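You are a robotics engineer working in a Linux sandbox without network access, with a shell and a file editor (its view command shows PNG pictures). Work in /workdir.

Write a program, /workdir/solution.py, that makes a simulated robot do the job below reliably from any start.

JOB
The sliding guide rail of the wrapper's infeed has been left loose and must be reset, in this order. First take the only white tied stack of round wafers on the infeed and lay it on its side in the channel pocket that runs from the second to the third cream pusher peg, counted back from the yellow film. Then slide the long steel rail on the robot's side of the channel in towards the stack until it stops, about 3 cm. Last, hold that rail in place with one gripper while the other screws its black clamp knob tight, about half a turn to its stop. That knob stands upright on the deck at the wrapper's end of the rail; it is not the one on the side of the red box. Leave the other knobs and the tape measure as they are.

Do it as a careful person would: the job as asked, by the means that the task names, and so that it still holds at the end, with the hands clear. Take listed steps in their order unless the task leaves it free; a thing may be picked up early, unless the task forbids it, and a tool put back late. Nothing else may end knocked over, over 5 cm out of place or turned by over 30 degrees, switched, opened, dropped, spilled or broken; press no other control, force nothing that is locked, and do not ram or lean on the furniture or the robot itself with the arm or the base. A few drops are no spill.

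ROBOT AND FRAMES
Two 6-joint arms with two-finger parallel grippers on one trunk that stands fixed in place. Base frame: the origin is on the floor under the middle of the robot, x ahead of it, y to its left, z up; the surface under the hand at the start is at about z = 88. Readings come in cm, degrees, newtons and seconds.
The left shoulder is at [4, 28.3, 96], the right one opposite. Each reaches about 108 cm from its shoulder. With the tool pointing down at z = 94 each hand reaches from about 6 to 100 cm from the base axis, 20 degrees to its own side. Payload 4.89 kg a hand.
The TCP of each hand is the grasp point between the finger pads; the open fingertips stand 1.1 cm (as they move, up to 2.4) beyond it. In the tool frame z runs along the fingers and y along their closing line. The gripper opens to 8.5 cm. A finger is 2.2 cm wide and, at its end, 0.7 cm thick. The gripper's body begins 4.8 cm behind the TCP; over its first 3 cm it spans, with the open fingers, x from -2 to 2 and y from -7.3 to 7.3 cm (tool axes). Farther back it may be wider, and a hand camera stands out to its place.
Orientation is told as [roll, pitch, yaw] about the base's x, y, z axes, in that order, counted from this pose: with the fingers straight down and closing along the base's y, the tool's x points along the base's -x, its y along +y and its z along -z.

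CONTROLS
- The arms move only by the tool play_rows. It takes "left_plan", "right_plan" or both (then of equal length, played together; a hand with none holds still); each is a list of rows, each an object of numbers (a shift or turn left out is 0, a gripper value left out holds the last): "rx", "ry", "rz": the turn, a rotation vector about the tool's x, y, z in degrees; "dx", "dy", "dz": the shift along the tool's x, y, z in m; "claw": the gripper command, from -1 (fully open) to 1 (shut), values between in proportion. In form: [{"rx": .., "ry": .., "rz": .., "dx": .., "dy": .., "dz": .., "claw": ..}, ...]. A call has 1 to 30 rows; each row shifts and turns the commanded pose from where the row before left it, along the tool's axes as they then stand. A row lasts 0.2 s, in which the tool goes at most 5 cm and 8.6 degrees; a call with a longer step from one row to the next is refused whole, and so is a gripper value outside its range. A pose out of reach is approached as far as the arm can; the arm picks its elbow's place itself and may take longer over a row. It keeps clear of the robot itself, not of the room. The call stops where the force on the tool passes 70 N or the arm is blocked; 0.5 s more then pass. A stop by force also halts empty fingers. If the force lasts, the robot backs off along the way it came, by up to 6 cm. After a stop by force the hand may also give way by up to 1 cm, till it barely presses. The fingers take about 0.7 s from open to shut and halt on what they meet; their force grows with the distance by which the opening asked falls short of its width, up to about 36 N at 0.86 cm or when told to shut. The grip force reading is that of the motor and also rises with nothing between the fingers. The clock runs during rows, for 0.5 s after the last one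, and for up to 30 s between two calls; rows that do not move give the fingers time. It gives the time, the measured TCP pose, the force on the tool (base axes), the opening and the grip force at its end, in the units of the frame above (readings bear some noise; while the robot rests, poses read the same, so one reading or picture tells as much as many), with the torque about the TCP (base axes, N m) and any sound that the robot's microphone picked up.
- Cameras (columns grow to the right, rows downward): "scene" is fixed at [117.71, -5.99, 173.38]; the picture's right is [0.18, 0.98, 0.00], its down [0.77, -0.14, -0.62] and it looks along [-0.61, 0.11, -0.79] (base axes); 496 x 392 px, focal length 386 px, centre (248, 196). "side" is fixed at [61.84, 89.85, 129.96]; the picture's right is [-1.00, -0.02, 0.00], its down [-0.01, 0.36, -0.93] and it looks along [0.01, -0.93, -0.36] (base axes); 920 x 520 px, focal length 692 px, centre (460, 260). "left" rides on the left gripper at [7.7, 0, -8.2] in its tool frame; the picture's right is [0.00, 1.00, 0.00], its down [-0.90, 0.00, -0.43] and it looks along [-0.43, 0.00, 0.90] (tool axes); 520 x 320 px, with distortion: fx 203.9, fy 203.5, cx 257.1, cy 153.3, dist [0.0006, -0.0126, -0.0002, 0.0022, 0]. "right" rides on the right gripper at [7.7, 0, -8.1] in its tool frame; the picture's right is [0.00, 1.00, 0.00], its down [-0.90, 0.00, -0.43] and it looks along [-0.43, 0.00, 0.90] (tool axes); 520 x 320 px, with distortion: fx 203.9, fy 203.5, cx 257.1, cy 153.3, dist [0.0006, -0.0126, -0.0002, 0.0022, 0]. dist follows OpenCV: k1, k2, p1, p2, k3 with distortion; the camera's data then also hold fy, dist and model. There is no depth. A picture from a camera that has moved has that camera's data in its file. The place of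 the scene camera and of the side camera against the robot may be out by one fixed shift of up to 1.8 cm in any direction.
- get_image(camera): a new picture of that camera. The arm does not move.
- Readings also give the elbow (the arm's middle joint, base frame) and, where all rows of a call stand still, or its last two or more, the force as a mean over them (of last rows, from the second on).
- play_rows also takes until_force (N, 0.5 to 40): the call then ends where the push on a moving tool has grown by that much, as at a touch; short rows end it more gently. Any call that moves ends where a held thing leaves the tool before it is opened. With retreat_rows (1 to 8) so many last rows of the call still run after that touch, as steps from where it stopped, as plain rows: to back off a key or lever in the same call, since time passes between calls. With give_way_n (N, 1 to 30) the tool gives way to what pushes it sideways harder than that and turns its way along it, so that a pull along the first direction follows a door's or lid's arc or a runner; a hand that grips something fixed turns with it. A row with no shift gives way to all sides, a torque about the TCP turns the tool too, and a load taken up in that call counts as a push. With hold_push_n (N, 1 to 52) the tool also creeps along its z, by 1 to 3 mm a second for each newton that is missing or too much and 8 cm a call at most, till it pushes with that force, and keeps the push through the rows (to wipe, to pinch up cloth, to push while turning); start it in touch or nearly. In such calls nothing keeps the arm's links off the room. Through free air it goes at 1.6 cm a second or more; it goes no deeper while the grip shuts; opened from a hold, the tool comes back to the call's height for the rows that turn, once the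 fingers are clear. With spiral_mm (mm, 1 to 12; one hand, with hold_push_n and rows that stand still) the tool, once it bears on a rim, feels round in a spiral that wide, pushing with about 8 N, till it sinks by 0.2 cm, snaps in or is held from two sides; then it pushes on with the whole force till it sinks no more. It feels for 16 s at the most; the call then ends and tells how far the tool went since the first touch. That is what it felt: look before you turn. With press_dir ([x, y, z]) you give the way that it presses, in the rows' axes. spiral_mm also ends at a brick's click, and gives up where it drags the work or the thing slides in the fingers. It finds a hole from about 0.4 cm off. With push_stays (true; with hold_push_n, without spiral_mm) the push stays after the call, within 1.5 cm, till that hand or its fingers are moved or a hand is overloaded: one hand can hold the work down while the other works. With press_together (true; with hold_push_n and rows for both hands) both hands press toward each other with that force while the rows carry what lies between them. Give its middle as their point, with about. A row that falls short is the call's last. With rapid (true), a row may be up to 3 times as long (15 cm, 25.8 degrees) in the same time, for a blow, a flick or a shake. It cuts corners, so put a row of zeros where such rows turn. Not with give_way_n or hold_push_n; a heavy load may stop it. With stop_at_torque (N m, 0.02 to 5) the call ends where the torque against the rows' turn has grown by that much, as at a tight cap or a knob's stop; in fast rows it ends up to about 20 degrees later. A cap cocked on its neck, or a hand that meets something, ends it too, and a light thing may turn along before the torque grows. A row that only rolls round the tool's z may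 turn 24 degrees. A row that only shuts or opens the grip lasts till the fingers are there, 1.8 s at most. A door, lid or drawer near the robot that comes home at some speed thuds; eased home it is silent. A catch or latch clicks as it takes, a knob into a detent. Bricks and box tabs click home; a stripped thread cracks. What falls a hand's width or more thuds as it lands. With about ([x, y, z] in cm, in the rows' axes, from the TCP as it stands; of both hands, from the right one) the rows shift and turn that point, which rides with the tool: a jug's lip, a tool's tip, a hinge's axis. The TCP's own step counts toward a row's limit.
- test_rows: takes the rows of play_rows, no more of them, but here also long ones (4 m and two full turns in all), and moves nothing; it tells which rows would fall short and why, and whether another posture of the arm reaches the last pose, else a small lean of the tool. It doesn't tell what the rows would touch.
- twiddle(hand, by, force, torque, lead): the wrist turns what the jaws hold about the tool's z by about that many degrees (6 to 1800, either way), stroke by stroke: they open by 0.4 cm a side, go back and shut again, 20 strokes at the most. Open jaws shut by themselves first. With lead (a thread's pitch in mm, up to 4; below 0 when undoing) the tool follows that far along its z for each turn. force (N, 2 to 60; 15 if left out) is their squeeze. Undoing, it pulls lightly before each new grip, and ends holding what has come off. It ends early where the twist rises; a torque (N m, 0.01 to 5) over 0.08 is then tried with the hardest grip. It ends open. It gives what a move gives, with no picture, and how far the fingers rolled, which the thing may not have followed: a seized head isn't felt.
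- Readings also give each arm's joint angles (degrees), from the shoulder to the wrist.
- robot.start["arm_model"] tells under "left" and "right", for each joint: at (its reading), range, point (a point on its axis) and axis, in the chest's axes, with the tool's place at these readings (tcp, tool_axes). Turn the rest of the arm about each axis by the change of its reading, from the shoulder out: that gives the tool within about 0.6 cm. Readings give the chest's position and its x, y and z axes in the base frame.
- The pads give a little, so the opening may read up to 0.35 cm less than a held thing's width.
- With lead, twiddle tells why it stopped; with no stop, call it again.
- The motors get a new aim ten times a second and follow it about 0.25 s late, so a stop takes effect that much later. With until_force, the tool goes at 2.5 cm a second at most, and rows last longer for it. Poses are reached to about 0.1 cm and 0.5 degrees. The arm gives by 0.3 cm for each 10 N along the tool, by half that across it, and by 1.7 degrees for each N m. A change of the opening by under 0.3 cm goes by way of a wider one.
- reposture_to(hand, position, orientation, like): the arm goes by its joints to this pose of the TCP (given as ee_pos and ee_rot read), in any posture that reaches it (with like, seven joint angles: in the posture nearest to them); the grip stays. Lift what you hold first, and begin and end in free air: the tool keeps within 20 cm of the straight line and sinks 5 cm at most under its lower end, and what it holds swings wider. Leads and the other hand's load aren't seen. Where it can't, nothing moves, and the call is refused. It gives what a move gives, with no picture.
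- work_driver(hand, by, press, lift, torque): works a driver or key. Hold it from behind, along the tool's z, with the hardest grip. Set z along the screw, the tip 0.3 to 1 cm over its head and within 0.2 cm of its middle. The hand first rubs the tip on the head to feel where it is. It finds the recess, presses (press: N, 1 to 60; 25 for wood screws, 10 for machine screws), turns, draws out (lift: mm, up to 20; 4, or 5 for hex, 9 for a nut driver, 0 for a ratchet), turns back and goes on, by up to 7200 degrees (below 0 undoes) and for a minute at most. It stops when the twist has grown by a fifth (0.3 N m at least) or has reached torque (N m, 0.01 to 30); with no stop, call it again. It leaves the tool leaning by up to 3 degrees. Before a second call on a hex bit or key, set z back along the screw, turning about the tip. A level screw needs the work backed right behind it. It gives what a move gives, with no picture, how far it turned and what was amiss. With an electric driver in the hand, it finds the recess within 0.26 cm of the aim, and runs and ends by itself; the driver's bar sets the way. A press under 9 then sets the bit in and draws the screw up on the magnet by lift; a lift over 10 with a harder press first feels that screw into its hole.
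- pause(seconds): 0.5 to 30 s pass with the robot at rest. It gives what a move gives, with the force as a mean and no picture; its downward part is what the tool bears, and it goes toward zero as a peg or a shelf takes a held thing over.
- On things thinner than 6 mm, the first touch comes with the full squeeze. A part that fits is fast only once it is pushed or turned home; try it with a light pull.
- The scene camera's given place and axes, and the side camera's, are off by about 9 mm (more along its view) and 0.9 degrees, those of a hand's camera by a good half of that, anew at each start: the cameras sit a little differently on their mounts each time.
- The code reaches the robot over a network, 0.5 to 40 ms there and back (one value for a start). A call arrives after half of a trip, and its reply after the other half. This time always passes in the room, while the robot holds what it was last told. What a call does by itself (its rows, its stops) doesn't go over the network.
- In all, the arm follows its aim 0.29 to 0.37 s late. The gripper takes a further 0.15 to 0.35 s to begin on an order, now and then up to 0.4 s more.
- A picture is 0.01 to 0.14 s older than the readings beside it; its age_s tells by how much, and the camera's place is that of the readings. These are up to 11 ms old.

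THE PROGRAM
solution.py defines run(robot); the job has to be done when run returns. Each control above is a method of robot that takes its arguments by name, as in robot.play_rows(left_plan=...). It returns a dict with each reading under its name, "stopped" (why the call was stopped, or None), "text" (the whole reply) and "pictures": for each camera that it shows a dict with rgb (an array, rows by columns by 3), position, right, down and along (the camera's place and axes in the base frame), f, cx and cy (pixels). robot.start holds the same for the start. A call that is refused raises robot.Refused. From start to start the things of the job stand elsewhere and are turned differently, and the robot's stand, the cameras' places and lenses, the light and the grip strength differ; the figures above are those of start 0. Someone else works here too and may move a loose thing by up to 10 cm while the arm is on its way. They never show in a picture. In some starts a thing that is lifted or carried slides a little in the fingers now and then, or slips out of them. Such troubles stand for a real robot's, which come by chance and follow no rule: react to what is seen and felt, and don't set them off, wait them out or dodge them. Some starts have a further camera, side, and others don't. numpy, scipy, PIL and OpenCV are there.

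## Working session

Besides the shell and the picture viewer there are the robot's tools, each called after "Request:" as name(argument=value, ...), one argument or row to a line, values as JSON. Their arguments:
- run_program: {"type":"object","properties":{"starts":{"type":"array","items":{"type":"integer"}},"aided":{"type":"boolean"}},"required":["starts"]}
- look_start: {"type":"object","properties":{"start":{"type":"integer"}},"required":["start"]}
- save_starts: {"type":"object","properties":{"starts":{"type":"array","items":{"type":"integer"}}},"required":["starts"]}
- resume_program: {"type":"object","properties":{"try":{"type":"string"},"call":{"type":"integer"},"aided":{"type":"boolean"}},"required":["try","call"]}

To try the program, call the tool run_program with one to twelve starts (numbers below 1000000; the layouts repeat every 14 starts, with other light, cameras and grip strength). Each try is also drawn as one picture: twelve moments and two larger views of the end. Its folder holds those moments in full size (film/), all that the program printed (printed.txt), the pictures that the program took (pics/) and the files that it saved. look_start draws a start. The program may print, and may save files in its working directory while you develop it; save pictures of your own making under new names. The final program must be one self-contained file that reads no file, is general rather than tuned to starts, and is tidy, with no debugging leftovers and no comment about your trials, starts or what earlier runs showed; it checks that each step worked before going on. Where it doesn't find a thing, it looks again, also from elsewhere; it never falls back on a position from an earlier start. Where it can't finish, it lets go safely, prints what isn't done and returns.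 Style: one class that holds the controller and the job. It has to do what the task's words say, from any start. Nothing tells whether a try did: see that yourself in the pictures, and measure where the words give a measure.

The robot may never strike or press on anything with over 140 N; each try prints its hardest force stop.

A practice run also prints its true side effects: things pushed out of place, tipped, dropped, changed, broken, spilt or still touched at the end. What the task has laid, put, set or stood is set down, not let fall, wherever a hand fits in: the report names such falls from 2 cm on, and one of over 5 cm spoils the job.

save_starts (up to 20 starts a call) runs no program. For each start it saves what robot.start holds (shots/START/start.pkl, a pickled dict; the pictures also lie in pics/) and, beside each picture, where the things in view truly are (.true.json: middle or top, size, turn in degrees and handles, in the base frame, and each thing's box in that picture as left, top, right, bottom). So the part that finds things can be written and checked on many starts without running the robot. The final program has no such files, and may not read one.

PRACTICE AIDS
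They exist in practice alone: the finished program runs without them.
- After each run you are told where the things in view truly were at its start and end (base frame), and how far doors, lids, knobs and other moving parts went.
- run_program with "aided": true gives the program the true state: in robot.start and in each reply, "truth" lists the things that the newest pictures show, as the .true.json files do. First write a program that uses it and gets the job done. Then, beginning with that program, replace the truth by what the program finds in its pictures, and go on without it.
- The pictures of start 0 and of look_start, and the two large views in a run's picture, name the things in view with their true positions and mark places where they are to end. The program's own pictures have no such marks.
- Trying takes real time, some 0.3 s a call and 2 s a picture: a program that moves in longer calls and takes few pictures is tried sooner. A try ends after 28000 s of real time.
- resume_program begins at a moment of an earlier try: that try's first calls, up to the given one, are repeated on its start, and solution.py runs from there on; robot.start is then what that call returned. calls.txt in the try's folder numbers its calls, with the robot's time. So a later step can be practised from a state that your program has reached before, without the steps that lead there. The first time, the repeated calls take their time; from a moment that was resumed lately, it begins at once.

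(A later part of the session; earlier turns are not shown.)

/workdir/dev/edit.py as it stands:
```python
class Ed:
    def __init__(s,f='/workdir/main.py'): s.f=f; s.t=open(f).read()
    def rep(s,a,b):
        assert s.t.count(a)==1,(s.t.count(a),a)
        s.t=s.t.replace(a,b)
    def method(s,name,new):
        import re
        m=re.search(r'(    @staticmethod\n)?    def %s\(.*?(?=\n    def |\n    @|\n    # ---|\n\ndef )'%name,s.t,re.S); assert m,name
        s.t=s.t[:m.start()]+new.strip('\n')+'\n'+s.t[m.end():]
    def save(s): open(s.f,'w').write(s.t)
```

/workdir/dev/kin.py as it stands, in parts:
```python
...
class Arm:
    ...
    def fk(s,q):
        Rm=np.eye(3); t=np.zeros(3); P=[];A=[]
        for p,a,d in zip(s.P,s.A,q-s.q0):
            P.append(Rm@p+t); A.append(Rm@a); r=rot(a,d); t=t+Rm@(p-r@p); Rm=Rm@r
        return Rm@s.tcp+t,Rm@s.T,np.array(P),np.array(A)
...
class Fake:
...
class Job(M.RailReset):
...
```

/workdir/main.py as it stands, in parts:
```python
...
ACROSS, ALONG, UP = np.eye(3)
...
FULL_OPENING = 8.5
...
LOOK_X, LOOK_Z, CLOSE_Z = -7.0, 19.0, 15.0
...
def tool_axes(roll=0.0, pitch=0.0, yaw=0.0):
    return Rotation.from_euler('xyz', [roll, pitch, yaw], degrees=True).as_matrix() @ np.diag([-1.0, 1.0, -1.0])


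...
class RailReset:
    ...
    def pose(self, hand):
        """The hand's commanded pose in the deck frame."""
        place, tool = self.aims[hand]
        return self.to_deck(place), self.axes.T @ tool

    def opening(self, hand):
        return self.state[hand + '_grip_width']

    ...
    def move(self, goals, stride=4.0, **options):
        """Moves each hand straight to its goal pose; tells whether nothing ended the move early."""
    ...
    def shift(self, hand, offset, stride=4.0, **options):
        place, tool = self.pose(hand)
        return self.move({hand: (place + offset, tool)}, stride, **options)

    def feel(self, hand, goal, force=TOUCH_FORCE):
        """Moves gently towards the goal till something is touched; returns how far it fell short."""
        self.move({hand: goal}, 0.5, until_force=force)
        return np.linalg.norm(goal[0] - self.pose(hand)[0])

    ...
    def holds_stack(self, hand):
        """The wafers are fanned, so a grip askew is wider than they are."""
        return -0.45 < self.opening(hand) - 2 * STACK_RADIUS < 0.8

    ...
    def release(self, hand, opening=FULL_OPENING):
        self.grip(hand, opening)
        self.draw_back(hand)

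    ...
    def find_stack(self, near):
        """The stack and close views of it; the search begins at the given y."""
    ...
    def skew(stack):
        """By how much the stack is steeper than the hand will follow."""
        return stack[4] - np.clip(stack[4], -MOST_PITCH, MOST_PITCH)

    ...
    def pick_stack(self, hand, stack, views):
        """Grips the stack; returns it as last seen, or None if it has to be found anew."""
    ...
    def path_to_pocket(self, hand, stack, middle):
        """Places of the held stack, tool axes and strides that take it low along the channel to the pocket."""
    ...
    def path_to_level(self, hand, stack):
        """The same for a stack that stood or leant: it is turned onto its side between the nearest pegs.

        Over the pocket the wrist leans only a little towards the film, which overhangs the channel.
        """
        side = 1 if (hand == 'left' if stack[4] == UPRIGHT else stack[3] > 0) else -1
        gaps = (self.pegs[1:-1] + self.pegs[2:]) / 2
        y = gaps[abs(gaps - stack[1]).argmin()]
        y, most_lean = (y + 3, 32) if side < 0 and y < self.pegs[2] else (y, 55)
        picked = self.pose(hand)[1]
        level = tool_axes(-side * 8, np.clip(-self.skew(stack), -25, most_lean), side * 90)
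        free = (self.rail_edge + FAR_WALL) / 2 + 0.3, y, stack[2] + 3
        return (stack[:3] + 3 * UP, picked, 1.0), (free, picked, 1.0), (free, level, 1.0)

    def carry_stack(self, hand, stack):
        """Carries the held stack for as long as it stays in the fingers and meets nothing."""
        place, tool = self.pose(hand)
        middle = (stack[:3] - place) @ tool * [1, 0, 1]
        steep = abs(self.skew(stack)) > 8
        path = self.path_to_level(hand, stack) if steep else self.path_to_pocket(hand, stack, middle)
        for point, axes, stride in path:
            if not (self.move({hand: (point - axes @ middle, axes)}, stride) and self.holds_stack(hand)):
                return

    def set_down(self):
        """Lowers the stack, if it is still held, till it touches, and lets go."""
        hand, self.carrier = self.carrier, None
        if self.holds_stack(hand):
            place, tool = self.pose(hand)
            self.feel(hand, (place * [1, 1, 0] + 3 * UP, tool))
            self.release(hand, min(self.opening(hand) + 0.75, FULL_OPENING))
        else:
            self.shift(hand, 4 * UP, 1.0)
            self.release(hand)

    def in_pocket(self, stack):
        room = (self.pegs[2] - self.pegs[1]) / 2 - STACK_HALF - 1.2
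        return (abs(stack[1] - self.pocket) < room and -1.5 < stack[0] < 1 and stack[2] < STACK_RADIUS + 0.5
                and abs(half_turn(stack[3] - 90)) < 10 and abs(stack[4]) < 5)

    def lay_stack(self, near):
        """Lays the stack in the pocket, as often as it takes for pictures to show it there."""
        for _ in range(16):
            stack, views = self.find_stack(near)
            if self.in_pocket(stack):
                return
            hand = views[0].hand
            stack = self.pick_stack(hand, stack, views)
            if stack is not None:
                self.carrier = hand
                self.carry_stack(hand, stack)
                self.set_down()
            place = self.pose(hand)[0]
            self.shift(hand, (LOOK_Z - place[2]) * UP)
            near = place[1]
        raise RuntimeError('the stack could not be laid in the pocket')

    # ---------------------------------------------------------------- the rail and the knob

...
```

```bash
cd /workdir && grep -B1 -A3 "blocked" runs/015_start52/log.txt | grep -v TEXT | cut -c1-290 | head -5; python - <<'E'
import sys; sys.path.insert(0,'dev')
import kin, numpy as np, main as M
np.set_printoptions(precision=1,suppress=True)
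def pts(h,p,rpy):
    f=kin.Fake(); j=kin.Job(f); j.move({h:(np.array(p)-[0,0,88],M.tool_axes(*rpy))}); a=f.arm[h]; P=a.fk(a.q)[2]
    print(f.short,'elbow',P[2]-[0,0,88],'wrist1',P[3]-[0,0,88],'wrist2',P[4]-[0,0,88],'w3',P[5]-[0,0,88],np.degrees(a.q))
pts('left',[78.39,-9.9,94.61],[-5.2,66,90])
for p in ([73.35,10.19,92.31],[83.47,36.49,92.81],[83.5,15,93.1],[78.5,10,92.3],[78.5,5,92.3],[73.5,56,92.3]): pts('left',p,[-8,55,90])
pts('right',[78.5,1,92.3],[8,55,-90]); pts('right',[73.5,1,92.3],[8,55,-90])
E
```

```text
  72.4 lay_stack/standing_carry/move {} l [78.15, -9.9, 94.86] [-3.0, 66.0, 90.2] F[0.0, 0.5, -0.2] T[-0.04, 0.0, 0.02] w7.36 g36.9  
  74.0 lay_stack/set_down/feel/move {'until_force': 5.0} l [78.39, -9.9, 94.61] [-5.2, 66.0, 88.2] F[0.1, 0.1, 0.7] T[0.06, 0.01, 0.02] w7.36 g37.1 stopped in row 6 (left hand): the arm was blocked (forearm on something outside); the commanded pose is now the measured one 
  75.0 lay_stack/set_down/feel/move/settle {'seconds': 0.5} l [78.42, -9.88, 94.7] [-5.7, 66.1, 87.7] F[-0.4, 0.2, -0.4] T[0.0, 0.02, 0.01] w7.36 g36.5 r [51.8, -31.04, 106.92] [0.0, -0.1, -0.1] F[0.3, -0.4, 0.4] T[-0.01, -0.02, 0.04] w8.52 g0.1  
  76.3 lay_stack/set_down/release/grip {} l [78.42, -9.89, 94.73] [-6.0, 66.2, 87.5] F[0.7, 0.3, -0.7] T[0.0, 0.0, 0.0] w8.15 g0.1  
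[] elbow [39.6 33.6 32.7] wrist1 [71.1 26.3 10.6] wrist2 [68.3 13.9 10.6] w3 [77.1  3.  12.4] [ 12.9  54.5  69.8 160.1  30.  127.5]
[] elbow [31.  41.8 42.4] wrist1 [60.  42.3 15.9] wrist2 [60.2 29.6 15.9] w3 [71.4 21.7 12.4] [ -1.1  36.1  96.4 144.7  35.5  99.4]
[] elbow [33.8 51.9 38.6] wrist1 [66.6 64.5 21.3] wrist2 [71.1 52.7 21.3] w3 [81.5 48.  12.9] [-21.   43.9  72.4 100.4  36.2  65.1]
[] elbow [35.9 43.8 38.1] wrist1 [69.2 46.5 17.6] wrist2 [70.2 33.8 17.6] w3 [81.5 26.5 13.2] [ -4.7  44.9  76.8 128.9  34.9  93.3]
[] elbow [34.2 41.7 39.8] wrist1 [65.2 42.2 15.9] wrist2 [65.4 29.5 15.9] w3 [76.5 21.5 12.4] [ -0.9  41.5  86.2 140.3  35.6  99.8]
[] elbow [35.3 39.6 38.7] wrist1 [66.4 37.9 14.9] wrist2 [65.6 25.2 14.9] w3 [76.5 16.5 12.4] [  3.3  43.7  83.7 145.4  36.7 106.6]
[] elbow [28.  58.5 40.4] wrist1 [55.8 80.5 23.7] wrist2 [63.7 70.5 23.7] w3 [71.5 67.5 12.4] [-38.3  40.3  74.9  80.4  43.7  40.6]
[] elbow [ 36.5 -37.   37.1] wrist1 [ 67.9 -32.5  14. ] wrist2 [ 66.1 -19.9  14. ] w3 [ 76.5 -10.5  12.4] [  8.1  46.7  79.5 150.1  38.4 113.9]
[] elbow [ 33.9 -37.   39.7] wrist1 [ 63.1 -32.6  13.9] wrist2 [ 61.1 -20.   13.9] w3 [ 71.5 -10.5  12.4] [  8.7  41.8  89.4 155.8  38.7 114.8]
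```

```bash
cd /workdir && python - <<'E'
import sys; sys.path.insert(0,'dev')
from edit import Ed
e=Ed()
e.rep("else (y, 55)","else (y, 50)")
e.method('carry_stack','''    def carry_stack(self, hand, stack):
        """Carries the held stack while it stays in the fingers and meets nothing; tells whether it can be laid."""
        place, tool = self.pose(hand)
        middle = (stack[:3] - place) @ tool * [1, 0, 1]
        steep = abs(self.skew(stack)) > 8
        path = self.path_to_level(hand, stack) if steep else self.path_to_pocket(hand, stack, middle)
        for point, axes, stride in path:
            if not (self.move({hand: (point - axes @ middle, axes)}, stride) and self.holds_stack(hand)):
                return False
        return not steep
''')
e.method('set_down','''    def set_down(self):
        """Lowers the stack till it touches and lets go; tells whether it was held till then."""
        hand, self.carrier = self.carrier, None
        if self.holds_stack(hand):
            place, tool = self.pose(hand)
            self.feel(hand, (place * [1, 1, 0] + 3 * UP, tool))
        held = self.holds_stack(hand)
        if held:
            self.release(hand, min(self.opening(hand) + 0.75, FULL_OPENING))
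        else:
            self.shift(hand, 4 * UP, 1.0)
            self.release(hand)
        return held
''')
e.method('lay_stack','''    def lay_stack(self, near):
        """Lays the stack in the pocket till pictures show it there; one that fell or tipped in is laid anew."""
        redo = False
        for _ in range(16):
            stack, views = self.find_stack(near)
            if self.in_pocket(stack) and not redo:
                return
            hand, redo = views[0].hand, False
            stack = self.pick_stack(hand, stack, views)
            if stack is not None:
                self.carrier = hand
                carried = self.carry_stack(hand, stack)
                redo = not (self.set_down() and carried)
            place = self.pose(hand)[0]
            self.shift(hand, (LOOK_Z - place[2]) * UP)
            near = place[1]
        raise RuntimeError('the stack could not be laid in the pocket')
''')
e.save()
E
awk 'length>120' main.py; python -m pyflakes main.py 2>/dev/null; cat main.py dev/hooks.py > solution.py; python -c "import solution"; cat dev/sumlog.py
```

```text
import sys,glob,re
for f in sorted(glob.glob('/workdir/runs/%s/log.txt'%sys.argv[1]),key=lambda f:int(f.split('start')[1].split('/')[0])):
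    L=open(f).read().split('\n')
    g=lambda k:[l.split(k,1)[1].rsplit('(',1)[0].strip() for l in L if '=> '+k in l]
    grip=[float(m) for l in L if 'stop_at_torque' in l for m in re.findall(r' g([\d.]+)',l)]
    kn=[re.findall(r'array\(\[\s*(-?[\d.]+)\]\), (-?[\d.]+)',x) for x in g('knob_in')]
    print(f.split('/')[-2],open(f.replace('log.txt','printed.txt')).read().strip()[:60],'| slot',len(g('align_with')),'picks',''.join('-' if x=='None' else '+' for x in g('pick_stack')),'carry',''.join(x[0] for x in g('carry_stack')),'rail',[x[:5] for x in g('find_rail_edge')],'knob',*['%.0f/%s'%(float(k[0][0]),k[0][1]) for k in kn if k],'grip',grip[:1],'reach' if any('OUT OF' in l for l in L) else '')
```

Request:
run_program(
  starts=[98,99,100,101,102,103,104,105,106,107,108,109],
  aided=true,
)

```text
start 98: the program ran to its end; ended at 199 s after 142 calls; force stops 0; side effects: none; picture: runs/016_start98/film.png
truly, at the start (base frame, cm): fanned tied wafer stack middle [80.0, 39.6, 91.6], turned -90.0 degrees; head feed pocket top [80.0, -8.7, 88.0], turned -90.0 degrees; sliding guide rail middle [69.7, 41.3, 90.3], slid to 3.0 (shut 0.0, open 3.0); head clamp knob middle [62.8, -35.0, 90.6], turned to 170.0 degrees (shut 0.0, open 180.0); tape measure middle [47.0, 17.6, 91.3], turned -90.0 degrees; chain pusher middle [80.0, 23.6, 88.2], slid to -0.0 (shut -10.4, open 0.4)
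truly, at the end (base frame, cm): fanned tied wafer stack middle [80.1, -8.4, 91.6], turned -90.0 degrees; head feed pocket top [80.0, -8.7, 88.0], turned -90.0 degrees; sliding guide rail middle [72.7, 41.3, 90.3], slid to 0.0 (shut 0.0, open 3.0); head clamp knob middle [62.8, -35.0, 90.6], turned to -0.0 degrees (shut 0.0, open 180.0); tape measure middle [47.0, 17.6, 91.3], turned -90.0 degrees; chain pusher middle [80.0, -19.4, 88.2], slid to -0.0 (shut -10.4, open 0.4); chain pusher middle [80.0, 45.1, 88.2], slid to -0.0 (shut -10.4, open 0.4); chain pusher middle [80.0, -40.9, 88.2], slid to -0.0 (shut -10.4, open 0.4); heater switch middle [45.1, -61.0, 94.1], turned to 60.0 degrees (shut 0.0, open 60.0); chain pusher middle [80.0, 23.6, 88.2], slid to -0.0 (shut -10.4, open 0.4); start button middle [36.0, -60.0, 93.7], slid to -0.0 (shut 0.0, open 0.5); former width knob middle [68.7, -60.0, 94.0], turned to 0.0 degrees (shut 0.0, open 270.0); chain carrier middle [80.5, 45.1, 79.4], slid to 0.0 (shut -89.0, open 122.3); former cheek middle [75.5, -59.3, 92.4], slid to 0.0 (shut 0.0, open 1.2); chain carrier middle [80.5, 23.6, 79.4], slid to 0.0 (shut -110.4, open 100.8); chain carrier middle [80.5, 54.7, 79.4], slid to 0.0 (shut -79.3, open 132.0)
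truly, parts that move: sliding guide rail slides from 0 (shut) to 30 (open) mm: 30 at the start, -0 to 30 on the way, 0 at the end; head clamp knob turns from 0 (shut) to 180 (open) degrees: 170 at the start, -0 to 170 on the way, -0 at the end; chain pusher slides from -104 (shut) to 4 (open) mm: -0 at the start, -0 to -0 on the way, -0 at the end; former cheek slides from 0 (shut) to 12 (open) mm: 0 at the start, 0 to 0 on the way, 0 at the end; former width knob turns from 0 (shut) to 270 (open) degrees: 0 at the start, 0 to 0 on the way, 0 at the end; unwind roller turns from 0 (shut) to 360 (open) degrees: -0.1 at the start, -0.1 to -0.1 on the way, -0.1 at the end; heater switch turns from 0 (shut) to 60 (open) degrees: 60 at the start, 60 to 60 on the way, 60 at the end; start button slides from 0 (shut) to 5 (open) mm: -0 at the start, -0 to -0 on the way, -0 at the end
Done.

start 99: the program ran to its end; ended at 250 s after 178 calls; force stops 0; side effects: none; picture: runs/016_start99/film.png
truly, at the start (base frame, cm): fanned tied wafer stack middle [83.4, 36.8, 91.8], turned -134.0 degrees; head feed pocket top [85.0, -8.7, 88.0], turned -90.0 degrees; sliding guide rail middle [74.7, 41.2, 90.3], slid to 3.0 (shut 0.0, open 3.0); head clamp knob middle [67.8, -35.0, 90.6], turned to 170.0 degrees (shut 0.0, open 180.0); heater switch middle [50.0, -61.0, 94.1], turned to 60.0 degrees (shut 0.0, open 60.0); chain pusher middle [85.0, -19.5, 88.2], slid to -0.0 (shut -10.4, open 0.4); start button middle [41.0, -60.0, 93.7], slid to -0.0 (shut 0.0, open 0.5); tape measure middle [69.6, 35.0, 91.4], turned -90.0 degrees
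truly, at the end (base frame, cm): fanned tied wafer stack middle [84.9, -5.3, 91.7], turned -82.0 degrees; head feed pocket top [85.0, -8.7, 88.0], turned -90.0 degrees; sliding guide rail middle [77.4, 41.2, 90.3], slid to 0.34 (shut 0.0, open 3.0); head clamp knob middle [67.8, -35.0, 90.6], turned to -0.0 degrees (shut 0.0, open 180.0); tape measure middle [70.0, 34.9, 91.3], turned -92.0 degrees; chain pusher middle [85.0, -19.5, 88.2], slid to -0.0 (shut -10.4, open 0.4); chain pusher middle [85.0, 45.0, 88.2], slid to -0.0 (shut -10.4, open 0.4); chain pusher middle [85.0, -41.0, 88.2], slid to -0.0 (shut -10.4, open 0.4); chain pusher middle [85.0, 23.5, 88.2], slid to -0.0 (shut -10.4, open 0.4); heater switch middle [50.0, -61.0, 94.1], turned to 60.0 degrees (shut 0.0, open 60.0); start button middle [41.0, -60.0, 93.7], slid to -0.0 (shut 0.0, open 0.5); former width knob middle [73.6, -60.0, 94.0], turned to 0.0 degrees (shut 0.0, open 270.0); chain carrier middle [85.5, 33.1, 79.4], slid to 0.0 (shut -100.8, open 110.4); chain carrier middle [85.4, -19.5, 79.4], slid to 0.0 (shut -153.4, open 57.8); chain carrier middle [85.5, 45.0, 79.4], slid to 0.0 (shut -89.0, open 122.3); chain carrier middle [85.5, 23.5, 79.4], slid to 0.0 (shut -110.4, open 100.8)
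truly, parts that move: sliding guide rail slides from 0 (shut) to 30 (open) mm: 30 at the start, 3.4 to 30 on the way, 3.4 at the end; head clamp knob turns from 0 (shut) to 180 (open) degrees: 170 at the start, -0 to 170 on the way, -0 at the end; heater switch turns from 0 (shut) to 60 (open) degrees: 60 at the start, 60 to 60 on the way, 60 at the end; chain pusher slides from -104 (shut) to 4 (open) mm: -0 at the start, -0 to -0 on the way, -0 at the end; start button slides from 0 (shut) to 5 (open) mm: -0 at the start, -0 to -0 on the way, -0 at the end; chain carrier slides from -1438 (shut) to 675 (open) mm: 0 at the start, 0 to 0 on the way, 0 at the end; chain carrier slides from -1008 (shut) to 1104 (open) mm: 0 at the start, 0 to 0 on the way, 0 at the end; chain pusher slides from -4 (shut) to 104 (open) mm: -0 at the start, -0 to -0 on the way, -0 at the end
Done.

start 100: the program ran to its end; ended at 252 s after 181 calls; force stops 0; side effects: none; picture: runs/016_start100/film.png
truly, at the start (base frame, cm): fanned tied wafer stack middle [84.6, 35.9, 91.7], turned -4.0 degrees; head feed pocket top [85.0, -13.7, 88.0], turned -90.0 degrees; sliding guide rail middle [74.7, 36.3, 90.3], slid to 3.0 (shut 0.0, open 3.0); head clamp knob middle [67.8, -40.0, 90.6], turned to 170.0 degrees (shut 0.0, open 180.0); tape measure middle [52.0, 26.5, 91.3], turned -90.0 degrees
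truly, at the end (base frame, cm): fanned tied wafer stack middle [84.8, -11.2, 91.6], turned -91.0 degrees; head feed pocket top [85.0, -13.7, 88.0], turned -90.0 degrees; sliding guide rail middle [77.7, 36.3, 90.3], slid to 0.0 (shut 0.0, open 3.0); head clamp knob middle [67.8, -40.0, 90.6], turned to -0.0 degrees (shut 0.0, open 180.0); tape measure middle [52.0, 26.5, 91.3], turned -90.0 degrees; chain pusher middle [85.0, -24.4, 88.2], slid to -0.0 (shut -10.4, open 0.4); chain pusher middle [85.0, 40.1, 88.2], slid to -0.0 (shut -10.4, open 0.4); chain pusher middle [85.0, -45.9, 88.2], slid to -0.0 (shut -10.4, open 0.4); heater switch middle [50.1, -66.0, 94.1], turned to 60.0 degrees (shut 0.0, open 60.0); chain pusher middle [85.0, 18.6, 88.2], slid to -0.0 (shut -10.4, open 0.4); start button middle [41.0, -65.0, 93.7], slid to -0.0 (shut 0.0, open 0.5); former width knob middle [73.7, -65.0, 94.0], turned to 0.0 degrees (shut 0.0, open 270.0); chain carrier middle [85.5, -36.3, 79.4], slid to 0.0 (shut -165.3, open 46.0); chain carrier middle [85.5, -24.4, 79.4], slid to 0.0 (shut -153.4, open 57.8); former cheek middle [80.5, -64.3, 92.4], slid to 0.0 (shut 0.0, open 1.2); chain carrier middle [85.5, 18.6, 79.4], slid to 0.0 (shut -110.4, open 100.8)
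truly, parts that move: sliding guide rail slides from 0 (shut) to 30 (open) mm: 30 at the start, -0 to 30 on the way, 0 at the end; head clamp knob turns from 0 (shut) to 180 (open) degrees: 170 at the start, -0 to 170 on the way, -0 at the end; chain pusher slides from -104 (shut) to 4 (open) mm: -0 at the start, -0 to -0 on the way, -0 at the end; former cheek slides from 0 (shut) to 12 (open) mm: 0 at the start, 0 to 0 on the way, 0 at the end; former width knob turns from 0 (shut) to 270 (open) degrees: 0 at the start, 0 to 0 on the way, 0 at the end; unwind roller turns from 0 (shut) to 360 (open) degrees: -0.1 at the start, -0.1 to -0.1 on the way, -0.1 at the end; heater switch turns from 0 (shut) to 60 (open) degrees: 60 at the start, 60 to 60 on the way, 60 at the end; start button slides from 0 (shut) to 5 (open) mm: -0 at the start, -0 to -0 on the way, -0 at the end
Done.

start 101: the program ran to its end; ended at 259 s after 178 calls; force stops 0; side effects: none; picture: runs/016_start101/film.png
truly, at the start (base frame, cm): fanned tied wafer stack middle [83.6, 37.8, 91.7], turned 93.0 degrees; head feed pocket top [85.0, -8.7, 88.0], turned -90.0 degrees; sliding guide rail middle [74.7, 41.2, 90.3], slid to 3.0 (shut 0.0, open 3.0); head clamp knob middle [67.8, -35.0, 90.6], turned to 170.0 degrees (shut 0.0, open 180.0); tape measure middle [45.4, 35.0, 91.3], turned -90.0 degrees; chain pusher middle [85.0, 23.5, 88.2], slid to -0.0 (shut -10.4, open 0.4)
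truly, at the end (base frame, cm): fanned tied wafer stack middle [84.9, -9.0, 91.6], turned 90.0 degrees; head feed pocket top [85.0, -8.7, 88.0], turned -90.0 degrees; sliding guide rail middle [77.7, 41.2, 90.3], slid to 0.0 (shut 0.0, open 3.0); head clamp knob middle [67.8, -35.0, 90.6], turned to -0.0 degrees (shut 0.0, open 180.0); tape measure middle [45.4, 35.0, 91.3], turned -90.0 degrees; chain pusher middle [85.0, -19.5, 88.2], slid to -0.0 (shut -10.4, open 0.4); chain pusher middle [85.0, 45.0, 88.2], slid to -0.0 (shut -10.4, open 0.4); heater switch middle [50.0, -61.0, 94.1], turned to 60.0 degrees (shut 0.0, open 60.0); chain pusher middle [85.0, -41.0, 88.2], slid to -0.0 (shut -10.4, open 0.4); chain pusher middle [85.0, 23.5, 88.2], slid to -0.0 (shut -10.4, open 0.4); start button middle [41.0, -60.0, 93.7], slid to -0.0 (shut 0.0, open 0.5); former width knob middle [73.6, -60.0, 94.0], turned to 0.0 degrees (shut 0.0, open 270.0); chain carrier middle [85.5, 45.0, 79.4], slid to 0.0 (shut -89.0, open 122.3); former cheek middle [80.4, -59.3, 92.4], slid to 0.0 (shut 0.0, open 1.2); chain carrier middle [85.4, -9.9, 79.4], slid to 0.0 (shut -143.8, open 67.5); stop button middle [41.0, -68.0, 93.7], slid to -0.0 (shut 0.0, open 0.5)
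truly, parts that move: sliding guide rail slides from 0 (shut) to 30 (open) mm: 30 at the start, -0 to 30 on the way, 0 at the end; head clamp knob turns from 0 (shut) to 180 (open) degrees: 170 at the start, -0 to 170 on the way, -0 at the end; chain pusher slides from -104 (shut) to 4 (open) mm: -0 at the start, -0 to -0 on the way, -0 at the end; former cheek slides from 0 (shut) to 12 (open) mm: 0 at the start, 0 to 0 on the way, 0 at the end; former width knob turns from 0 (shut) to 270 (open) degrees: 0 at the start, 0 to 0 on the way, 0 at the end; unwind roller turns from 0 (shut) to 360 (open) degrees: -0.1 at the start, -0.1 to -0.1 on the way, -0.1 at the end; heater switch turns from 0 (shut) to 60 (open) degrees: 60 at the start, 60 to 60 on the way, 60 at the end; start button slides from 0 (shut) to 5 (open) mm: -0 at the start, -0 to -0 on the way, -0 at the end
Done.

start 102: the program ran to its end; ended at 206 s after 142 calls; force stops 0; side effects: none; picture: runs/016_start102/film.png
truly, at the start (base frame, cm): fanned tied wafer stack middle [78.1, 24.0, 91.7], turned 9.0 degrees; head feed pocket top [80.0, -13.7, 88.0], turned -90.0 degrees; sliding guide rail middle [69.7, 36.2, 90.3], slid to 3.0 (shut 0.0, open 3.0); head clamp knob middle [62.8, -40.0, 90.6], turned to 170.0 degrees (shut 0.0, open 180.0); tape measure middle [47.0, 20.7, 91.3], turned -90.0 degrees; unwind roller middle [80.0, -65.0, 122.5], turned to -0.1 degrees (shut 0.0, open 360.0); chain pusher middle [80.0, -24.5, 88.2], slid to -0.0 (shut -10.4, open 0.4); chain pusher middle [80.0, -46.0, 88.2], slid to -0.0 (shut -10.4, open 0.4); former width knob middle [68.6, -65.0, 94.0], turned to 0.0 degrees (shut 0.0, open 270.0); heater switch middle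 [45.0, -66.0, 94.1], turned to 60.0 degrees (shut 0.0, open 60.0); film roll middle [80.0, -70.0, 130.1], turned -90.0 degrees; former cheek middle [75.4, -64.3, 92.4], slid to 0.0 (shut 0.0, open 1.2)
truly, at the end (base frame, cm): fanned tied wafer stack middle [80.0, -13.9, 91.6], turned 90.0 degrees; head feed pocket top [80.0, -13.7, 88.0], turned -90.0 degrees; sliding guide rail middle [72.7, 36.2, 90.3], slid to 0.0 (shut 0.0, open 3.0); head clamp knob middle [62.8, -40.0, 90.6], turned to 0.0 degrees (shut 0.0, open 180.0); tape measure middle [47.0, 20.7, 91.3], turned -90.0 degrees; chain pusher middle [80.0, 40.0, 88.2], slid to -0.0 (shut -10.4, open 0.4); chain pusher middle [80.0, -24.5, 88.2], slid to -0.0 (shut -10.4, open 0.4); chain pusher middle [80.0, -46.0, 88.2], slid to -0.0 (shut -10.4, open 0.4); chain pusher middle [80.0, 18.5, 88.2], slid to -0.0 (shut -10.4, open 0.4); heater switch middle [45.0, -66.0, 94.1], turned to 60.0 degrees (shut 0.0, open 60.0); start button middle [36.0, -65.0, 93.7], slid to -0.0 (shut 0.0, open 0.5); former width knob middle [68.6, -65.0, 94.0], turned to 0.0 degrees (shut 0.0, open 270.0); wafer crumb middle [82.1, 50.0, 88.1], turned -65.0 degrees; chain carrier middle [80.5, 28.1, 79.4], slid to 0.0 (shut -100.8, open 110.4); chain pusher middle [80.0, 28.1, 78.2], slid to -0.0 (shut -0.4, open 10.4); chain carrier middle [80.5, 18.5, 79.4], slid to 0.0 (shut -110.4, open 100.8)
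truly, parts that move: sliding guide rail slides from 0 (shut) to 30 (open) mm: 30 at the start, -0 to 30 on the way, 0 at the end; head clamp knob turns from 0 (shut) to 180 (open) degrees: 170 at the start, -0 to 170 on the way, 0 at the end; unwind roller turns from 0 (shut) to 360 (open) degrees: -0.1 at the start, -0.1 to -0.1 on the way, -0.1 at the end; chain pusher slides from -104 (shut) to 4 (open) mm: -0 at the start, -0 to -0 on the way, -0 at the end; former width knob turns from 0 (shut) to 270 (open) degrees: 0 at the start, 0 to 0 on the way, 0 at the end; heater switch turns from 0 (shut) to 60 (open) degrees: 60 at the start, 60 to 60 on the way, 60 at the end; former cheek slides from 0 (shut) to 12 (open) mm: 0 at the start, 0 to 0 on the way, 0 at the end; chain carrier slides from -1008 (shut) to 1104 (open) mm: 0 at the start, 0 to 0 on the way, 0 at the end
Done.

start 103: the program ran to its end; ended at 254 s after 177 calls; force stops 0; side effects: none; picture: runs/016_start103/film.png
truly, at the start (base frame, cm): fanned tied wafer stack middle [79.5, 19.4, 91.7], turned 0.0 degrees; head feed pocket top [80.0, -18.7, 88.0], turned -90.0 degrees; sliding guide rail middle [69.7, 31.2, 90.3], slid to 3.0 (shut 0.0, open 3.0); head clamp knob middle [62.8, -45.0, 90.6], turned to 170.0 degrees (shut 0.0, open 180.0); tape measure middle [47.0, 14.3, 91.3], turned -90.0 degrees; chain pusher middle [80.0, -29.5, 88.2], slid to -0.0 (shut -10.4, open 0.4)
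truly, at the end (base frame, cm): fanned tied wafer stack middle [80.1, -18.8, 91.6], turned -89.0 degrees; head feed pocket top [80.0, -18.7, 88.0], turned -90.0 degrees; sliding guide rail middle [72.7, 31.2, 90.3], slid to -0.0 (shut 0.0, open 3.0); head clamp knob middle [62.8, -45.0, 90.6], turned to -0.0 degrees (shut 0.0, open 180.0); tape measure middle [47.0, 14.3, 91.3], turned -90.0 degrees; chain pusher middle [80.0, 35.0, 88.2], slid to -0.0 (shut -10.4, open 0.4); chain pusher middle [80.0, -29.5, 88.2], slid to -0.0 (shut -10.4, open 0.4); heater switch middle [45.0, -71.0, 94.1], turned to 60.0 degrees (shut 0.0, open 60.0); chain pusher middle [80.0, -51.0, 88.2], slid to -0.0 (shut -10.4, open 0.4); chain pusher middle [80.0, 13.5, 88.2], slid to -0.0 (shut -10.4, open 0.4); start button middle [36.0, -70.0, 93.7], slid to -0.0 (shut 0.0, open 0.5); former width knob middle [68.6, -70.0, 94.0], turned to 0.0 degrees (shut 0.0, open 270.0); chain carrier middle [80.5, 23.1, 79.4], slid to 0.0 (shut -100.8, open 110.4); former cheek middle [75.4, -69.3, 92.4], slid to 0.0 (shut 0.0, open 1.2); stop button middle [36.0, -78.0, 93.7], slid to -0.0 (shut 0.0, open 0.5); unwind roller middle [80.0, -70.0, 122.5], turned to -0.1 degrees (shut 0.0, open 360.0)
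truly, parts that move: sliding guide rail slides from 0 (shut) to 30 (open) mm: 30 at the start, -0 to 30 on the way, -0 at the end; head clamp knob turns from 0 (shut) to 180 (open) degrees: 170 at the start, -0 to 170 on the way, -0 at the end; chain pusher slides from -104 (shut) to 4 (open) mm: -0 at the start, -0 to -0 on the way, -0 at the end; chain carrier slides from -1008 (shut) to 1104 (open) mm: 0 at the start, 0 to 0 on the way, 0 at the end; chain carrier slides from -793 (shut) to 1320 (open) mm: 0 at the start, 0 to 0 on the way, 0 at the end; former cheek slides from 0 (shut) to 12 (open) mm: 0 at the start, 0 to 0 on the way, 0 at the end; former width knob turns from 0 (shut) to 270 (open) degrees: 0 at the start, 0 to 0 on the way, 0 at the end; unwind roller turns from 0 (shut) to 360 (open) degrees: -0.1 at the start, -0.1 to -0.1 on the way, -0.1 at the end
Done.

start 104: the program ran to its end; ended at 206 s after 142 calls; force stops 0; side effects: none; picture: runs/016_start104/film.png
truly, at the start (base frame, cm): fanned tied wafer stack middle [80.0, 34.6, 91.6], turned -90.0 degrees; head feed pocket top [80.0, -13.7, 88.0], turned -90.0 degrees; sliding guide rail middle [69.7, 36.3, 90.3], slid to 3.0 (shut 0.0, open 3.0); head clamp knob middle [62.8, -40.0, 90.6], turned to 170.0 degrees (shut 0.0, open 180.0); tape measure middle [35.5, 30.1, 91.3], turned -93.0 degrees
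truly, at the end (base frame, cm): fanned tied wafer stack middle [80.1, -13.6, 91.6], turned -90.0 degrees; head feed pocket top [80.0, -13.7, 88.0], turned -90.0 degrees; sliding guide rail middle [72.7, 36.3, 90.3], slid to 0.0 (shut 0.0, open 3.0); head clamp knob middle [62.8, -40.0, 90.6], turned to -0.0 degrees (shut 0.0, open 180.0); tape measure middle [35.5, 30.1, 91.3], turned -93.0 degrees; chain pusher middle [80.0, -24.5, 88.2], slid to -0.0 (shut -10.4, open 0.4); chain pusher middle [80.0, 40.0, 88.2], slid to -0.0 (shut -10.4, open 0.4); chain pusher middle [80.0, -46.0, 88.2], slid to -0.0 (shut -10.4, open 0.4); chain pusher middle [80.0, 18.5, 88.2], slid to -0.0 (shut -10.4, open 0.4); heater switch middle [45.1, -66.0, 94.1], turned to 60.0 degrees (shut 0.0, open 60.0); start button middle [36.0, -65.0, 93.7], slid to -0.0 (shut 0.0, open 0.5); former width knob middle [68.7, -65.0, 94.0], turned to 0.0 degrees (shut 0.0, open 270.0); chain carrier middle [80.5, -36.3, 79.4], slid to 0.0 (shut -165.3, open 46.0); chain carrier middle [80.5, 28.2, 79.4], slid to 0.0 (shut -100.8, open 110.4); chain carrier middle [80.5, 40.0, 79.4], slid to 0.0 (shut -89.0, open 122.3); chain carrier middle [80.5, -46.0, 79.4], slid to 0.0 (shut -175.0, open 36.3)
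truly, parts that move: sliding guide rail slides from 0 (shut) to 30 (open) mm: 30 at the start, -0 to 30 on the way, 0 at the end; head clamp knob turns from 0 (shut) to 180 (open) degrees: 170 at the start, -0 to 170 on the way, -0 at the end; chain pusher slides from -104 (shut) to 4 (open) mm: -0 at the start, -0 to -0 on the way, -0 at the end; chain carrier slides from -1320 (shut) to 793 (open) mm: 0 at the start, 0 to 0 on the way, 0 at the end; chain carrier slides from -1438 (shut) to 675 (open) mm: 0 at the start, 0 to 0 on the way, 0 at the end; chain carrier slides from -1104 (shut) to 1008 (open) mm: 0 at the start, 0 to 0 on the way, 0 at the end; chain carrier slides from -1223 (shut) to 890 (open) mm: 0 at the start, 0 to 0 on the way, 0 at the end; chain carrier slides from -1534 (shut) to 578 (open) mm: 0 at the start, 0 to 0 on the way, 0 at the end
Done.

start 105: the program ran to its end; ended at 200 s after 142 calls; force stops 0; side effects: none; picture: runs/016_start105/film.png
truly, at the start (base frame, cm): fanned tied wafer stack middle [75.0, 34.6, 91.6], turned -90.0 degrees; head feed pocket top [75.0, -13.7, 88.0], turned -90.0 degrees; sliding guide rail middle [64.7, 36.3, 90.3], slid to 3.0 (shut 0.0, open 3.0); head clamp knob middle [57.8, -40.0, 90.6], turned to 170.0 degrees (shut 0.0, open 180.0); tape measure middle [42.0, 24.3, 91.3], turned -90.0 degrees; chain pusher middle [75.0, 18.6, 88.2], slid to -0.0 (shut -10.4, open 0.4); chain pusher middle [75.0, 40.1, 88.2], slid to -0.0 (shut -10.4, open 0.4); chain pusher middle [75.0, -2.9, 88.2], slid to -0.0 (shut -10.4, open 0.4)
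truly, at the end (base frame, cm): fanned tied wafer stack middle [75.0, -14.0, 91.6], turned -90.0 degrees; head feed pocket top [75.0, -13.7, 88.0], turned -90.0 degrees; sliding guide rail middle [67.7, 36.3, 90.3], slid to 0.0 (shut 0.0, open 3.0); head clamp knob middle [57.8, -40.0, 90.6], turned to -0.0 degrees (shut 0.0, open 180.0); tape measure middle [42.0, 24.3, 91.3], turned -90.0 degrees; chain pusher middle [75.0, -24.4, 88.2], slid to -0.0 (shut -10.4, open 0.4); chain pusher middle [75.0, 40.1, 88.2], slid to -0.0 (shut -10.4, open 0.4); chain pusher middle [75.0, -45.9, 88.2], slid to -0.0 (shut -10.4, open 0.4); chain pusher middle [75.0, 18.6, 88.2], slid to -0.0 (shut -10.4, open 0.4); heater switch middle [40.1, -66.0, 94.1], turned to 60.0 degrees (shut 0.0, open 60.0); start button middle [31.0, -65.0, 93.7], slid to -0.0 (shut 0.0, open 0.5); former width knob middle [63.7, -65.0, 94.0], turned to 0.0 degrees (shut 0.0, open 270.0); chain carrier middle [75.5, 40.1, 79.4], slid to 0.0 (shut -89.0, open 122.3); former cheek middle [70.5, -64.3, 92.4], slid to 0.0 (shut 0.0, open 1.2); chain carrier middle [75.5, 18.6, 79.4], slid to 0.0 (shut -110.4, open 100.8); chain carrier middle [75.5, 49.7, 79.4], slid to 0.0 (shut -79.3, open 132.0)
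truly, parts that move: sliding guide rail slides from 0 (shut) to 30 (open) mm: 30 at the start, -0 to 30 on the way, 0 at the end; head clamp knob turns from 0 (shut) to 180 (open) degrees: 170 at the start, -0 to 170 on the way, -0 at the end; chain pusher slides from -104 (shut) to 4 (open) mm: -0 at the start, -0 to -0 on the way, -0 at the end; chain carrier slides from -1008 (shut) to 1104 (open) mm: 0 at the start, 0 to 0 on the way, 0 at the end; chain carrier slides from -1320 (shut) to 793 (open) mm: 0 at the start, 0 to 0 on the way, 0 at the end; chain carrier slides from -1438 (shut) to 675 (open) mm: 0 at the start, 0 to 0 on the way, 0 at the end; chain carrier slides from -1104 (shut) to 1008 (open) mm: 0 at the start, 0 to 0 on the way, 0 at the end; chain carrier slides from -1223 (shut) to 890 (open) mm: 0 at the start, 0 to 0 on the way, 0 at the end
Done.

start 106: the program ran to its end; ended at 199 s after 142 calls; force stops 0; side effects: none; picture: runs/016_start106/film.png
truly, at the start (base frame, cm): fanned tied wafer stack middle [79.1, 33.6, 91.7], turned -71.0 degrees; head feed pocket top [80.0, -8.7, 88.0], turned -90.0 degrees; sliding guide rail middle [69.7, 41.2, 90.3], slid to 3.0 (shut 0.0, open 3.0); head clamp knob middle [62.8, -35.0, 90.6], turned to 170.0 degrees (shut 0.0, open 180.0); tape measure middle [41.5, 35.0, 91.3], turned -90.0 degrees; chain pusher middle [80.0, 23.5, 88.2], slid to -0.0 (shut -10.4, open 0.4); chain pusher middle [80.0, -19.5, 88.2], slid to -0.0 (shut -10.4, open 0.4); chain pusher middle [80.0, 45.0, 88.2], slid to -0.0 (shut -10.4, open 0.4)
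truly, at the end (base frame, cm): fanned tied wafer stack middle [79.9, -8.8, 91.6], turned -90.0 degrees; head feed pocket top [80.0, -8.7, 88.0], turned -90.0 degrees; sliding guide rail middle [72.7, 41.2, 90.3], slid to 0.0 (shut 0.0, open 3.0); head clamp knob middle [62.8, -35.0, 90.6], turned to -0.0 degrees (shut 0.0, open 180.0); tape measure middle [41.5, 35.0, 91.3], turned -90.0 degrees; chain pusher middle [80.0, -19.5, 88.2], slid to -0.0 (shut -10.4, open 0.4); chain pusher middle [80.0, 45.0, 88.2], slid to -0.0 (shut -10.4, open 0.4); chain pusher middle [80.0, -41.0, 88.2], slid to -0.0 (shut -10.4, open 0.4); chain pusher middle [80.0, 23.5, 88.2], slid to -0.0 (shut -10.4, open 0.4); heater switch middle [45.0, -61.0, 94.1], turned to 60.0 degrees (shut 0.0, open 60.0); start button middle [36.0, -60.0, 93.7], slid to -0.0 (shut 0.0, open 0.5); former width knob middle [68.6, -60.0, 94.0], turned to 0.0 degrees (shut 0.0, open 270.0); chain carrier middle [80.4, -31.4, 79.4], slid to 0.0 (shut -165.3, open 46.0); chain carrier middle [80.5, 33.1, 79.4], slid to 0.0 (shut -100.8, open 110.4); chain carrier middle [80.5, 45.0, 79.4], slid to 0.0 (shut -89.0, open 122.3); chain carrier middle [80.4, -41.0, 79.4], slid to 0.0 (shut -175.0, open 36.3)
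truly, parts that move: sliding guide rail slides from 0 (shut) to 30 (open) mm: 30 at the start, -0 to 30 on the way, 0 at the end; head clamp knob turns from 0 (shut) to 180 (open) degrees: 170 at the start, -0 to 170 on the way, -0 at the end; chain pusher slides from -104 (shut) to 4 (open) mm: -0 at the start, -0 to -0 on the way, -0 at the end; chain carrier slides from -1438 (shut) to 675 (open) mm: 0 at the start, 0 to 0 on the way, 0 at the end; chain carrier slides from -1104 (shut) to 1008 (open) mm: 0 at the start, 0 to 0 on the way, 0 at the end; chain carrier slides from -1320 (shut) to 793 (open) mm: 0 at the start, 0 to 0 on the way, 0 at the end; chain carrier slides from -1534 (shut) to 578 (open) mm: 0 at the start, 0 to 0 on the way, 0 at the end; chain carrier slides from -1223 (shut) to 890 (open) mm: 0 at the start, 0 to 0 on the way, 0 at the end
Done.

start 107: the program ran to its end; ended at 201 s after 142 calls; force stops 0; side effects: none; picture: runs/016_start107/film.png
truly, at the start (base frame, cm): fanned tied wafer stack middle [78.7, 24.4, 91.7], turned -175.0 degrees; head feed pocket top [80.0, -13.7, 88.0], turned -90.0 degrees; sliding guide rail middle [69.7, 36.2, 90.3], slid to 3.0 (shut 0.0, open 3.0); head clamp knob middle [62.8, -40.0, 90.6], turned to 170.0 degrees (shut 0.0, open 180.0); tape measure middle [47.0, 24.8, 91.3], turned -90.0 degrees; chain pusher middle [80.0, 18.5, 88.2], slid to -0.0 (shut -10.4, open 0.4); chain pusher middle [80.0, -24.5, 88.2], slid to -0.0 (shut -10.4, open 0.4); chain pusher middle [80.0, 40.0, 88.2], slid to -0.0 (shut -10.4, open 0.4)
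truly, at the end (base frame, cm): fanned tied wafer stack middle [79.9, -13.6, 91.6], turned -90.0 degrees; head feed pocket top [80.0, -13.7, 88.0], turned -90.0 degrees; sliding guide rail middle [72.7, 36.2, 90.3], slid to 0.0 (shut 0.0, open 3.0); head clamp knob middle [62.8, -40.0, 90.6], turned to -0.0 degrees (shut 0.0, open 180.0); tape measure middle [47.0, 24.8, 91.3], turned -90.0 degrees; chain pusher middle [80.0, 40.0, 88.2], slid to -0.0 (shut -10.4, open 0.4); chain pusher middle [80.0, -24.5, 88.2], slid to -0.0 (shut -10.4, open 0.4); chain pusher middle [80.0, -46.0, 88.2], slid to -0.0 (shut -10.4, open 0.4); heater switch middle [45.0, -66.0, 94.1], turned to 60.0 degrees (shut 0.0, open 60.0); chain pusher middle [80.0, 18.5, 88.2], slid to -0.0 (shut -10.4, open 0.4); start button middle [36.0, -65.0, 93.7], slid to -0.0 (shut 0.0, open 0.5); former width knob middle [68.6, -65.0, 94.0], turned to 0.0 degrees (shut 0.0, open 270.0); chain carrier middle [80.5, 28.1, 79.4], slid to 0.0 (shut -100.8, open 110.4); wafer crumb middle [82.1, 50.0, 88.1], turned -65.0 degrees; chain carrier middle [80.5, 40.0, 79.4], slid to 0.0 (shut -89.0, open 122.3); former cheek middle [75.4, -64.3, 92.4], slid to 0.0 (shut 0.0, open 1.2)
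truly, parts that move: sliding guide rail slides from 0 (shut) to 30 (open) mm: 30 at the start, -0 to 30 on the way, 0 at the end; head clamp knob turns from 0 (shut) to 180 (open) degrees: 170 at the start, -0 to 170 on the way, -0 at the end; chain pusher slides from -104 (shut) to 4 (open) mm: -0 at the start, -0 to -0 on the way, -0 at the end; chain carrier slides from -1008 (shut) to 1104 (open) mm: 0 at the start, 0 to 0 on the way, 0 at the end; chain carrier slides from -1438 (shut) to 675 (open) mm: 0 at the start, 0 to 0 on the way, 0 at the end; chain carrier slides from -890 (shut) to 1223 (open) mm: 0 at the start, 0 to 0 on the way, 0 at the end; former cheek slides from 0 (shut) to 12 (open) mm: 0 at the start, 0 to 0 on the way, 0 at the end; former width knob turns from 0 (shut) to 270 (open) degrees: 0 at the start, 0 to 0 on the way, 0 at the end
Done.

start 108: the program ran to its end; ended at 203 s after 142 calls; force stops 0; side effects: none; picture: runs/016_start108/film.png
truly, at the start (base frame, cm): fanned tied wafer stack middle [78.5, 12.0, 91.7], turned 57.0 degrees; head feed pocket top [80.0, -13.7, 88.0], turned -90.0 degrees; sliding guide rail middle [69.7, 36.3, 90.3], slid to 3.0 (shut 0.0, open 3.0); head clamp knob middle [62.8, -40.0, 90.6], turned to 170.0 degrees (shut 0.0, open 180.0); tape measure middle [32.3, 29.7, 91.3], turned -90.0 degrees
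truly, at the end (base frame, cm): fanned tied wafer stack middle [80.0, -13.6, 91.6], turned 90.0 degrees; head feed pocket top [80.0, -13.7, 88.0], turned -90.0 degrees; sliding guide rail middle [72.7, 36.3, 90.3], slid to 0.0 (shut 0.0, open 3.0); head clamp knob middle [62.8, -40.0, 90.6], turned to -0.0 degrees (shut 0.0, open 180.0); tape measure middle [32.3, 29.7, 91.3], turned -90.0 degrees; chain pusher middle [80.0, 40.0, 88.2], slid to -0.0 (shut -10.4, open 0.4); chain pusher middle [80.0, -24.5, 88.2], slid to -0.0 (shut -10.4, open 0.4); heater switch middle [45.0, -66.0, 94.1], turned to 60.0 degrees (shut 0.0, open 60.0); chain pusher middle [80.0, -46.0, 88.2], slid to -0.0 (shut -10.4, open 0.4); chain pusher middle [80.0, 18.5, 88.2], slid to -0.0 (shut -10.4, open 0.4); start button middle [36.0, -65.0, 93.7], slid to -0.0 (shut 0.0, open 0.5); former width knob middle [68.7, -65.0, 94.0], turned to 0.0 degrees (shut 0.0, open 270.0); chain carrier middle [80.5, 28.2, 79.4], slid to 0.0 (shut -100.8, open 110.4); chain carrier middle [80.5, 40.0, 79.4], slid to 0.0 (shut -89.0, open 122.3); former cheek middle [75.4, -64.3, 92.4], slid to 0.0 (shut 0.0, open 1.2); stop button middle [36.0, -73.0, 93.7], slid to -0.0 (shut 0.0, open 0.5)
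truly, parts that move: sliding guide rail slides from 0 (shut) to 30 (open) mm: 30 at the start, -0 to 30 on the way, 0 at the end; head clamp knob turns from 0 (shut) to 180 (open) degrees: 170 at the start, -0 to 170 on the way, -0 at the end; chain pusher slides from -104 (shut) to 4 (open) mm: -0 at the start, -0 to -0 on the way, -0 at the end; former cheek slides from 0 (shut) to 12 (open) mm: 0 at the start, 0 to 0 on the way, 0 at the end; former width knob turns from 0 (shut) to 270 (open) degrees: 0 at the start, 0 to 0 on the way, 0 at the end; unwind roller turns from 0 (shut) to 360 (open) degrees: -0.1 at the start, -0.1 to -0.1 on the way, -0.1 at the end; heater switch turns from 0 (shut) to 60 (open) degrees: 60 at the start, 60 to 60 on the way, 60 at the end; start button slides from 0 (shut) to 5 (open) mm: -0 at the start, -0 to -0 on the way, -0 at the end
Done.

start 109: the program ran to its end; ended at 204 s after 142 calls; force stops 0; side effects: none; picture: runs/016_start109/film.png
truly, at the start (base frame, cm): fanned tied wafer stack middle [73.4, 33.7, 91.7], turned -99.0 degrees; head feed pocket top [75.0, -13.7, 88.0], turned -90.0 degrees; sliding guide rail middle [64.7, 36.3, 90.3], slid to 3.0 (shut 0.0, open 3.0); head clamp knob middle [57.8, -40.0, 90.6], turned to 170.0 degrees (shut 0.0, open 180.0); tape measure middle [42.0, 47.9, 91.3], turned -90.0 degrees; chain pusher middle [75.0, 18.6, 88.2], slid to -0.0 (shut -10.4, open 0.4); chain pusher middle [75.0, -24.4, 88.2], slid to -0.0 (shut -10.4, open 0.4); chain pusher middle [75.0, 40.1, 88.2], slid to -0.0 (shut -10.4, open 0.4); chain pusher middle [75.0, -45.9, 88.2], slid to -0.0 (shut -10.4, open 0.4); heater switch middle [40.1, -66.0, 94.1],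 turned to 60.0 degrees (shut 0.0, open 60.0)
truly, at the end (base frame, cm): fanned tied wafer stack middle [75.0, -13.5, 91.6], turned -90.0 degrees; head feed pocket top [75.0, -13.7, 88.0], turned -90.0 degrees; sliding guide rail middle [67.7, 36.3, 90.3], slid to 0.0 (shut 0.0, open 3.0); head clamp knob middle [57.8, -40.0, 90.6], turned to -0.0 degrees (shut 0.0, open 180.0); tape measure middle [42.0, 47.9, 91.3], turned -90.0 degrees; chain pusher middle [75.0, 40.1, 88.2], slid to -0.0 (shut -10.4, open 0.4); chain pusher middle [75.0, -24.4, 88.2], slid to -0.0 (shut -10.4, open 0.4); chain pusher middle [75.0, -45.9, 88.2], slid to -0.0 (shut -10.4, open 0.4); chain pusher middle [75.0, 18.6, 88.2], slid to -0.0 (shut -10.4, open 0.4); heater switch middle [40.1, -66.0, 94.1], turned to 60.0 degrees (shut 0.0, open 60.0); start button middle [31.0, -65.0, 93.7], slid to -0.0 (shut 0.0, open 0.5); chain carrier middle [75.5, 28.2, 79.4], slid to 0.0 (shut -100.8, open 110.4); former width knob middle [63.7, -65.0, 94.0], turned to 0.0 degrees (shut 0.0, open 270.0); chain carrier middle [75.5, -36.3, 79.4], slid to 0.0 (shut -165.3, open 46.0); chain carrier middle [75.5, 18.6, 79.4], slid to 0.0 (shut -110.4, open 100.8); chain carrier middle [75.5, 49.7, 79.4], slid to 0.0 (shut -79.3, open 132.0)
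truly, parts that move: sliding guide rail slides from 0 (shut) to 30 (open) mm: 30 at the start, 0 to 30 on the way, 0 at the end; head clamp knob turns from 0 (shut) to 180 (open) degrees: 170 at the start, -0 to 170 on the way, -0 at the end; chain pusher slides from -104 (shut) to 4 (open) mm: -0 at the start, -0 to -0 on the way, -0 at the end; heater switch turns from 0 (shut) to 60 (open) degrees: 60 at the start, 60 to 60 on the way, 60 at the end; chain carrier slides from -1320 (shut) to 793 (open) mm: 0 at the start, 0 to 0 on the way, 0 at the end; chain carrier slides from -1438 (shut) to 675 (open) mm: 0 at the start, 0 to 0 on the way, 0 at the end; chain carrier slides from -1104 (shut) to 1008 (open) mm: 0 at the start, 0 to 0 on the way, 0 at the end; chain carrier slides from -1223 (shut) to 890 (open) mm: 0 at the start, 0 to 0 on the way, 0 at the end
Done.
```

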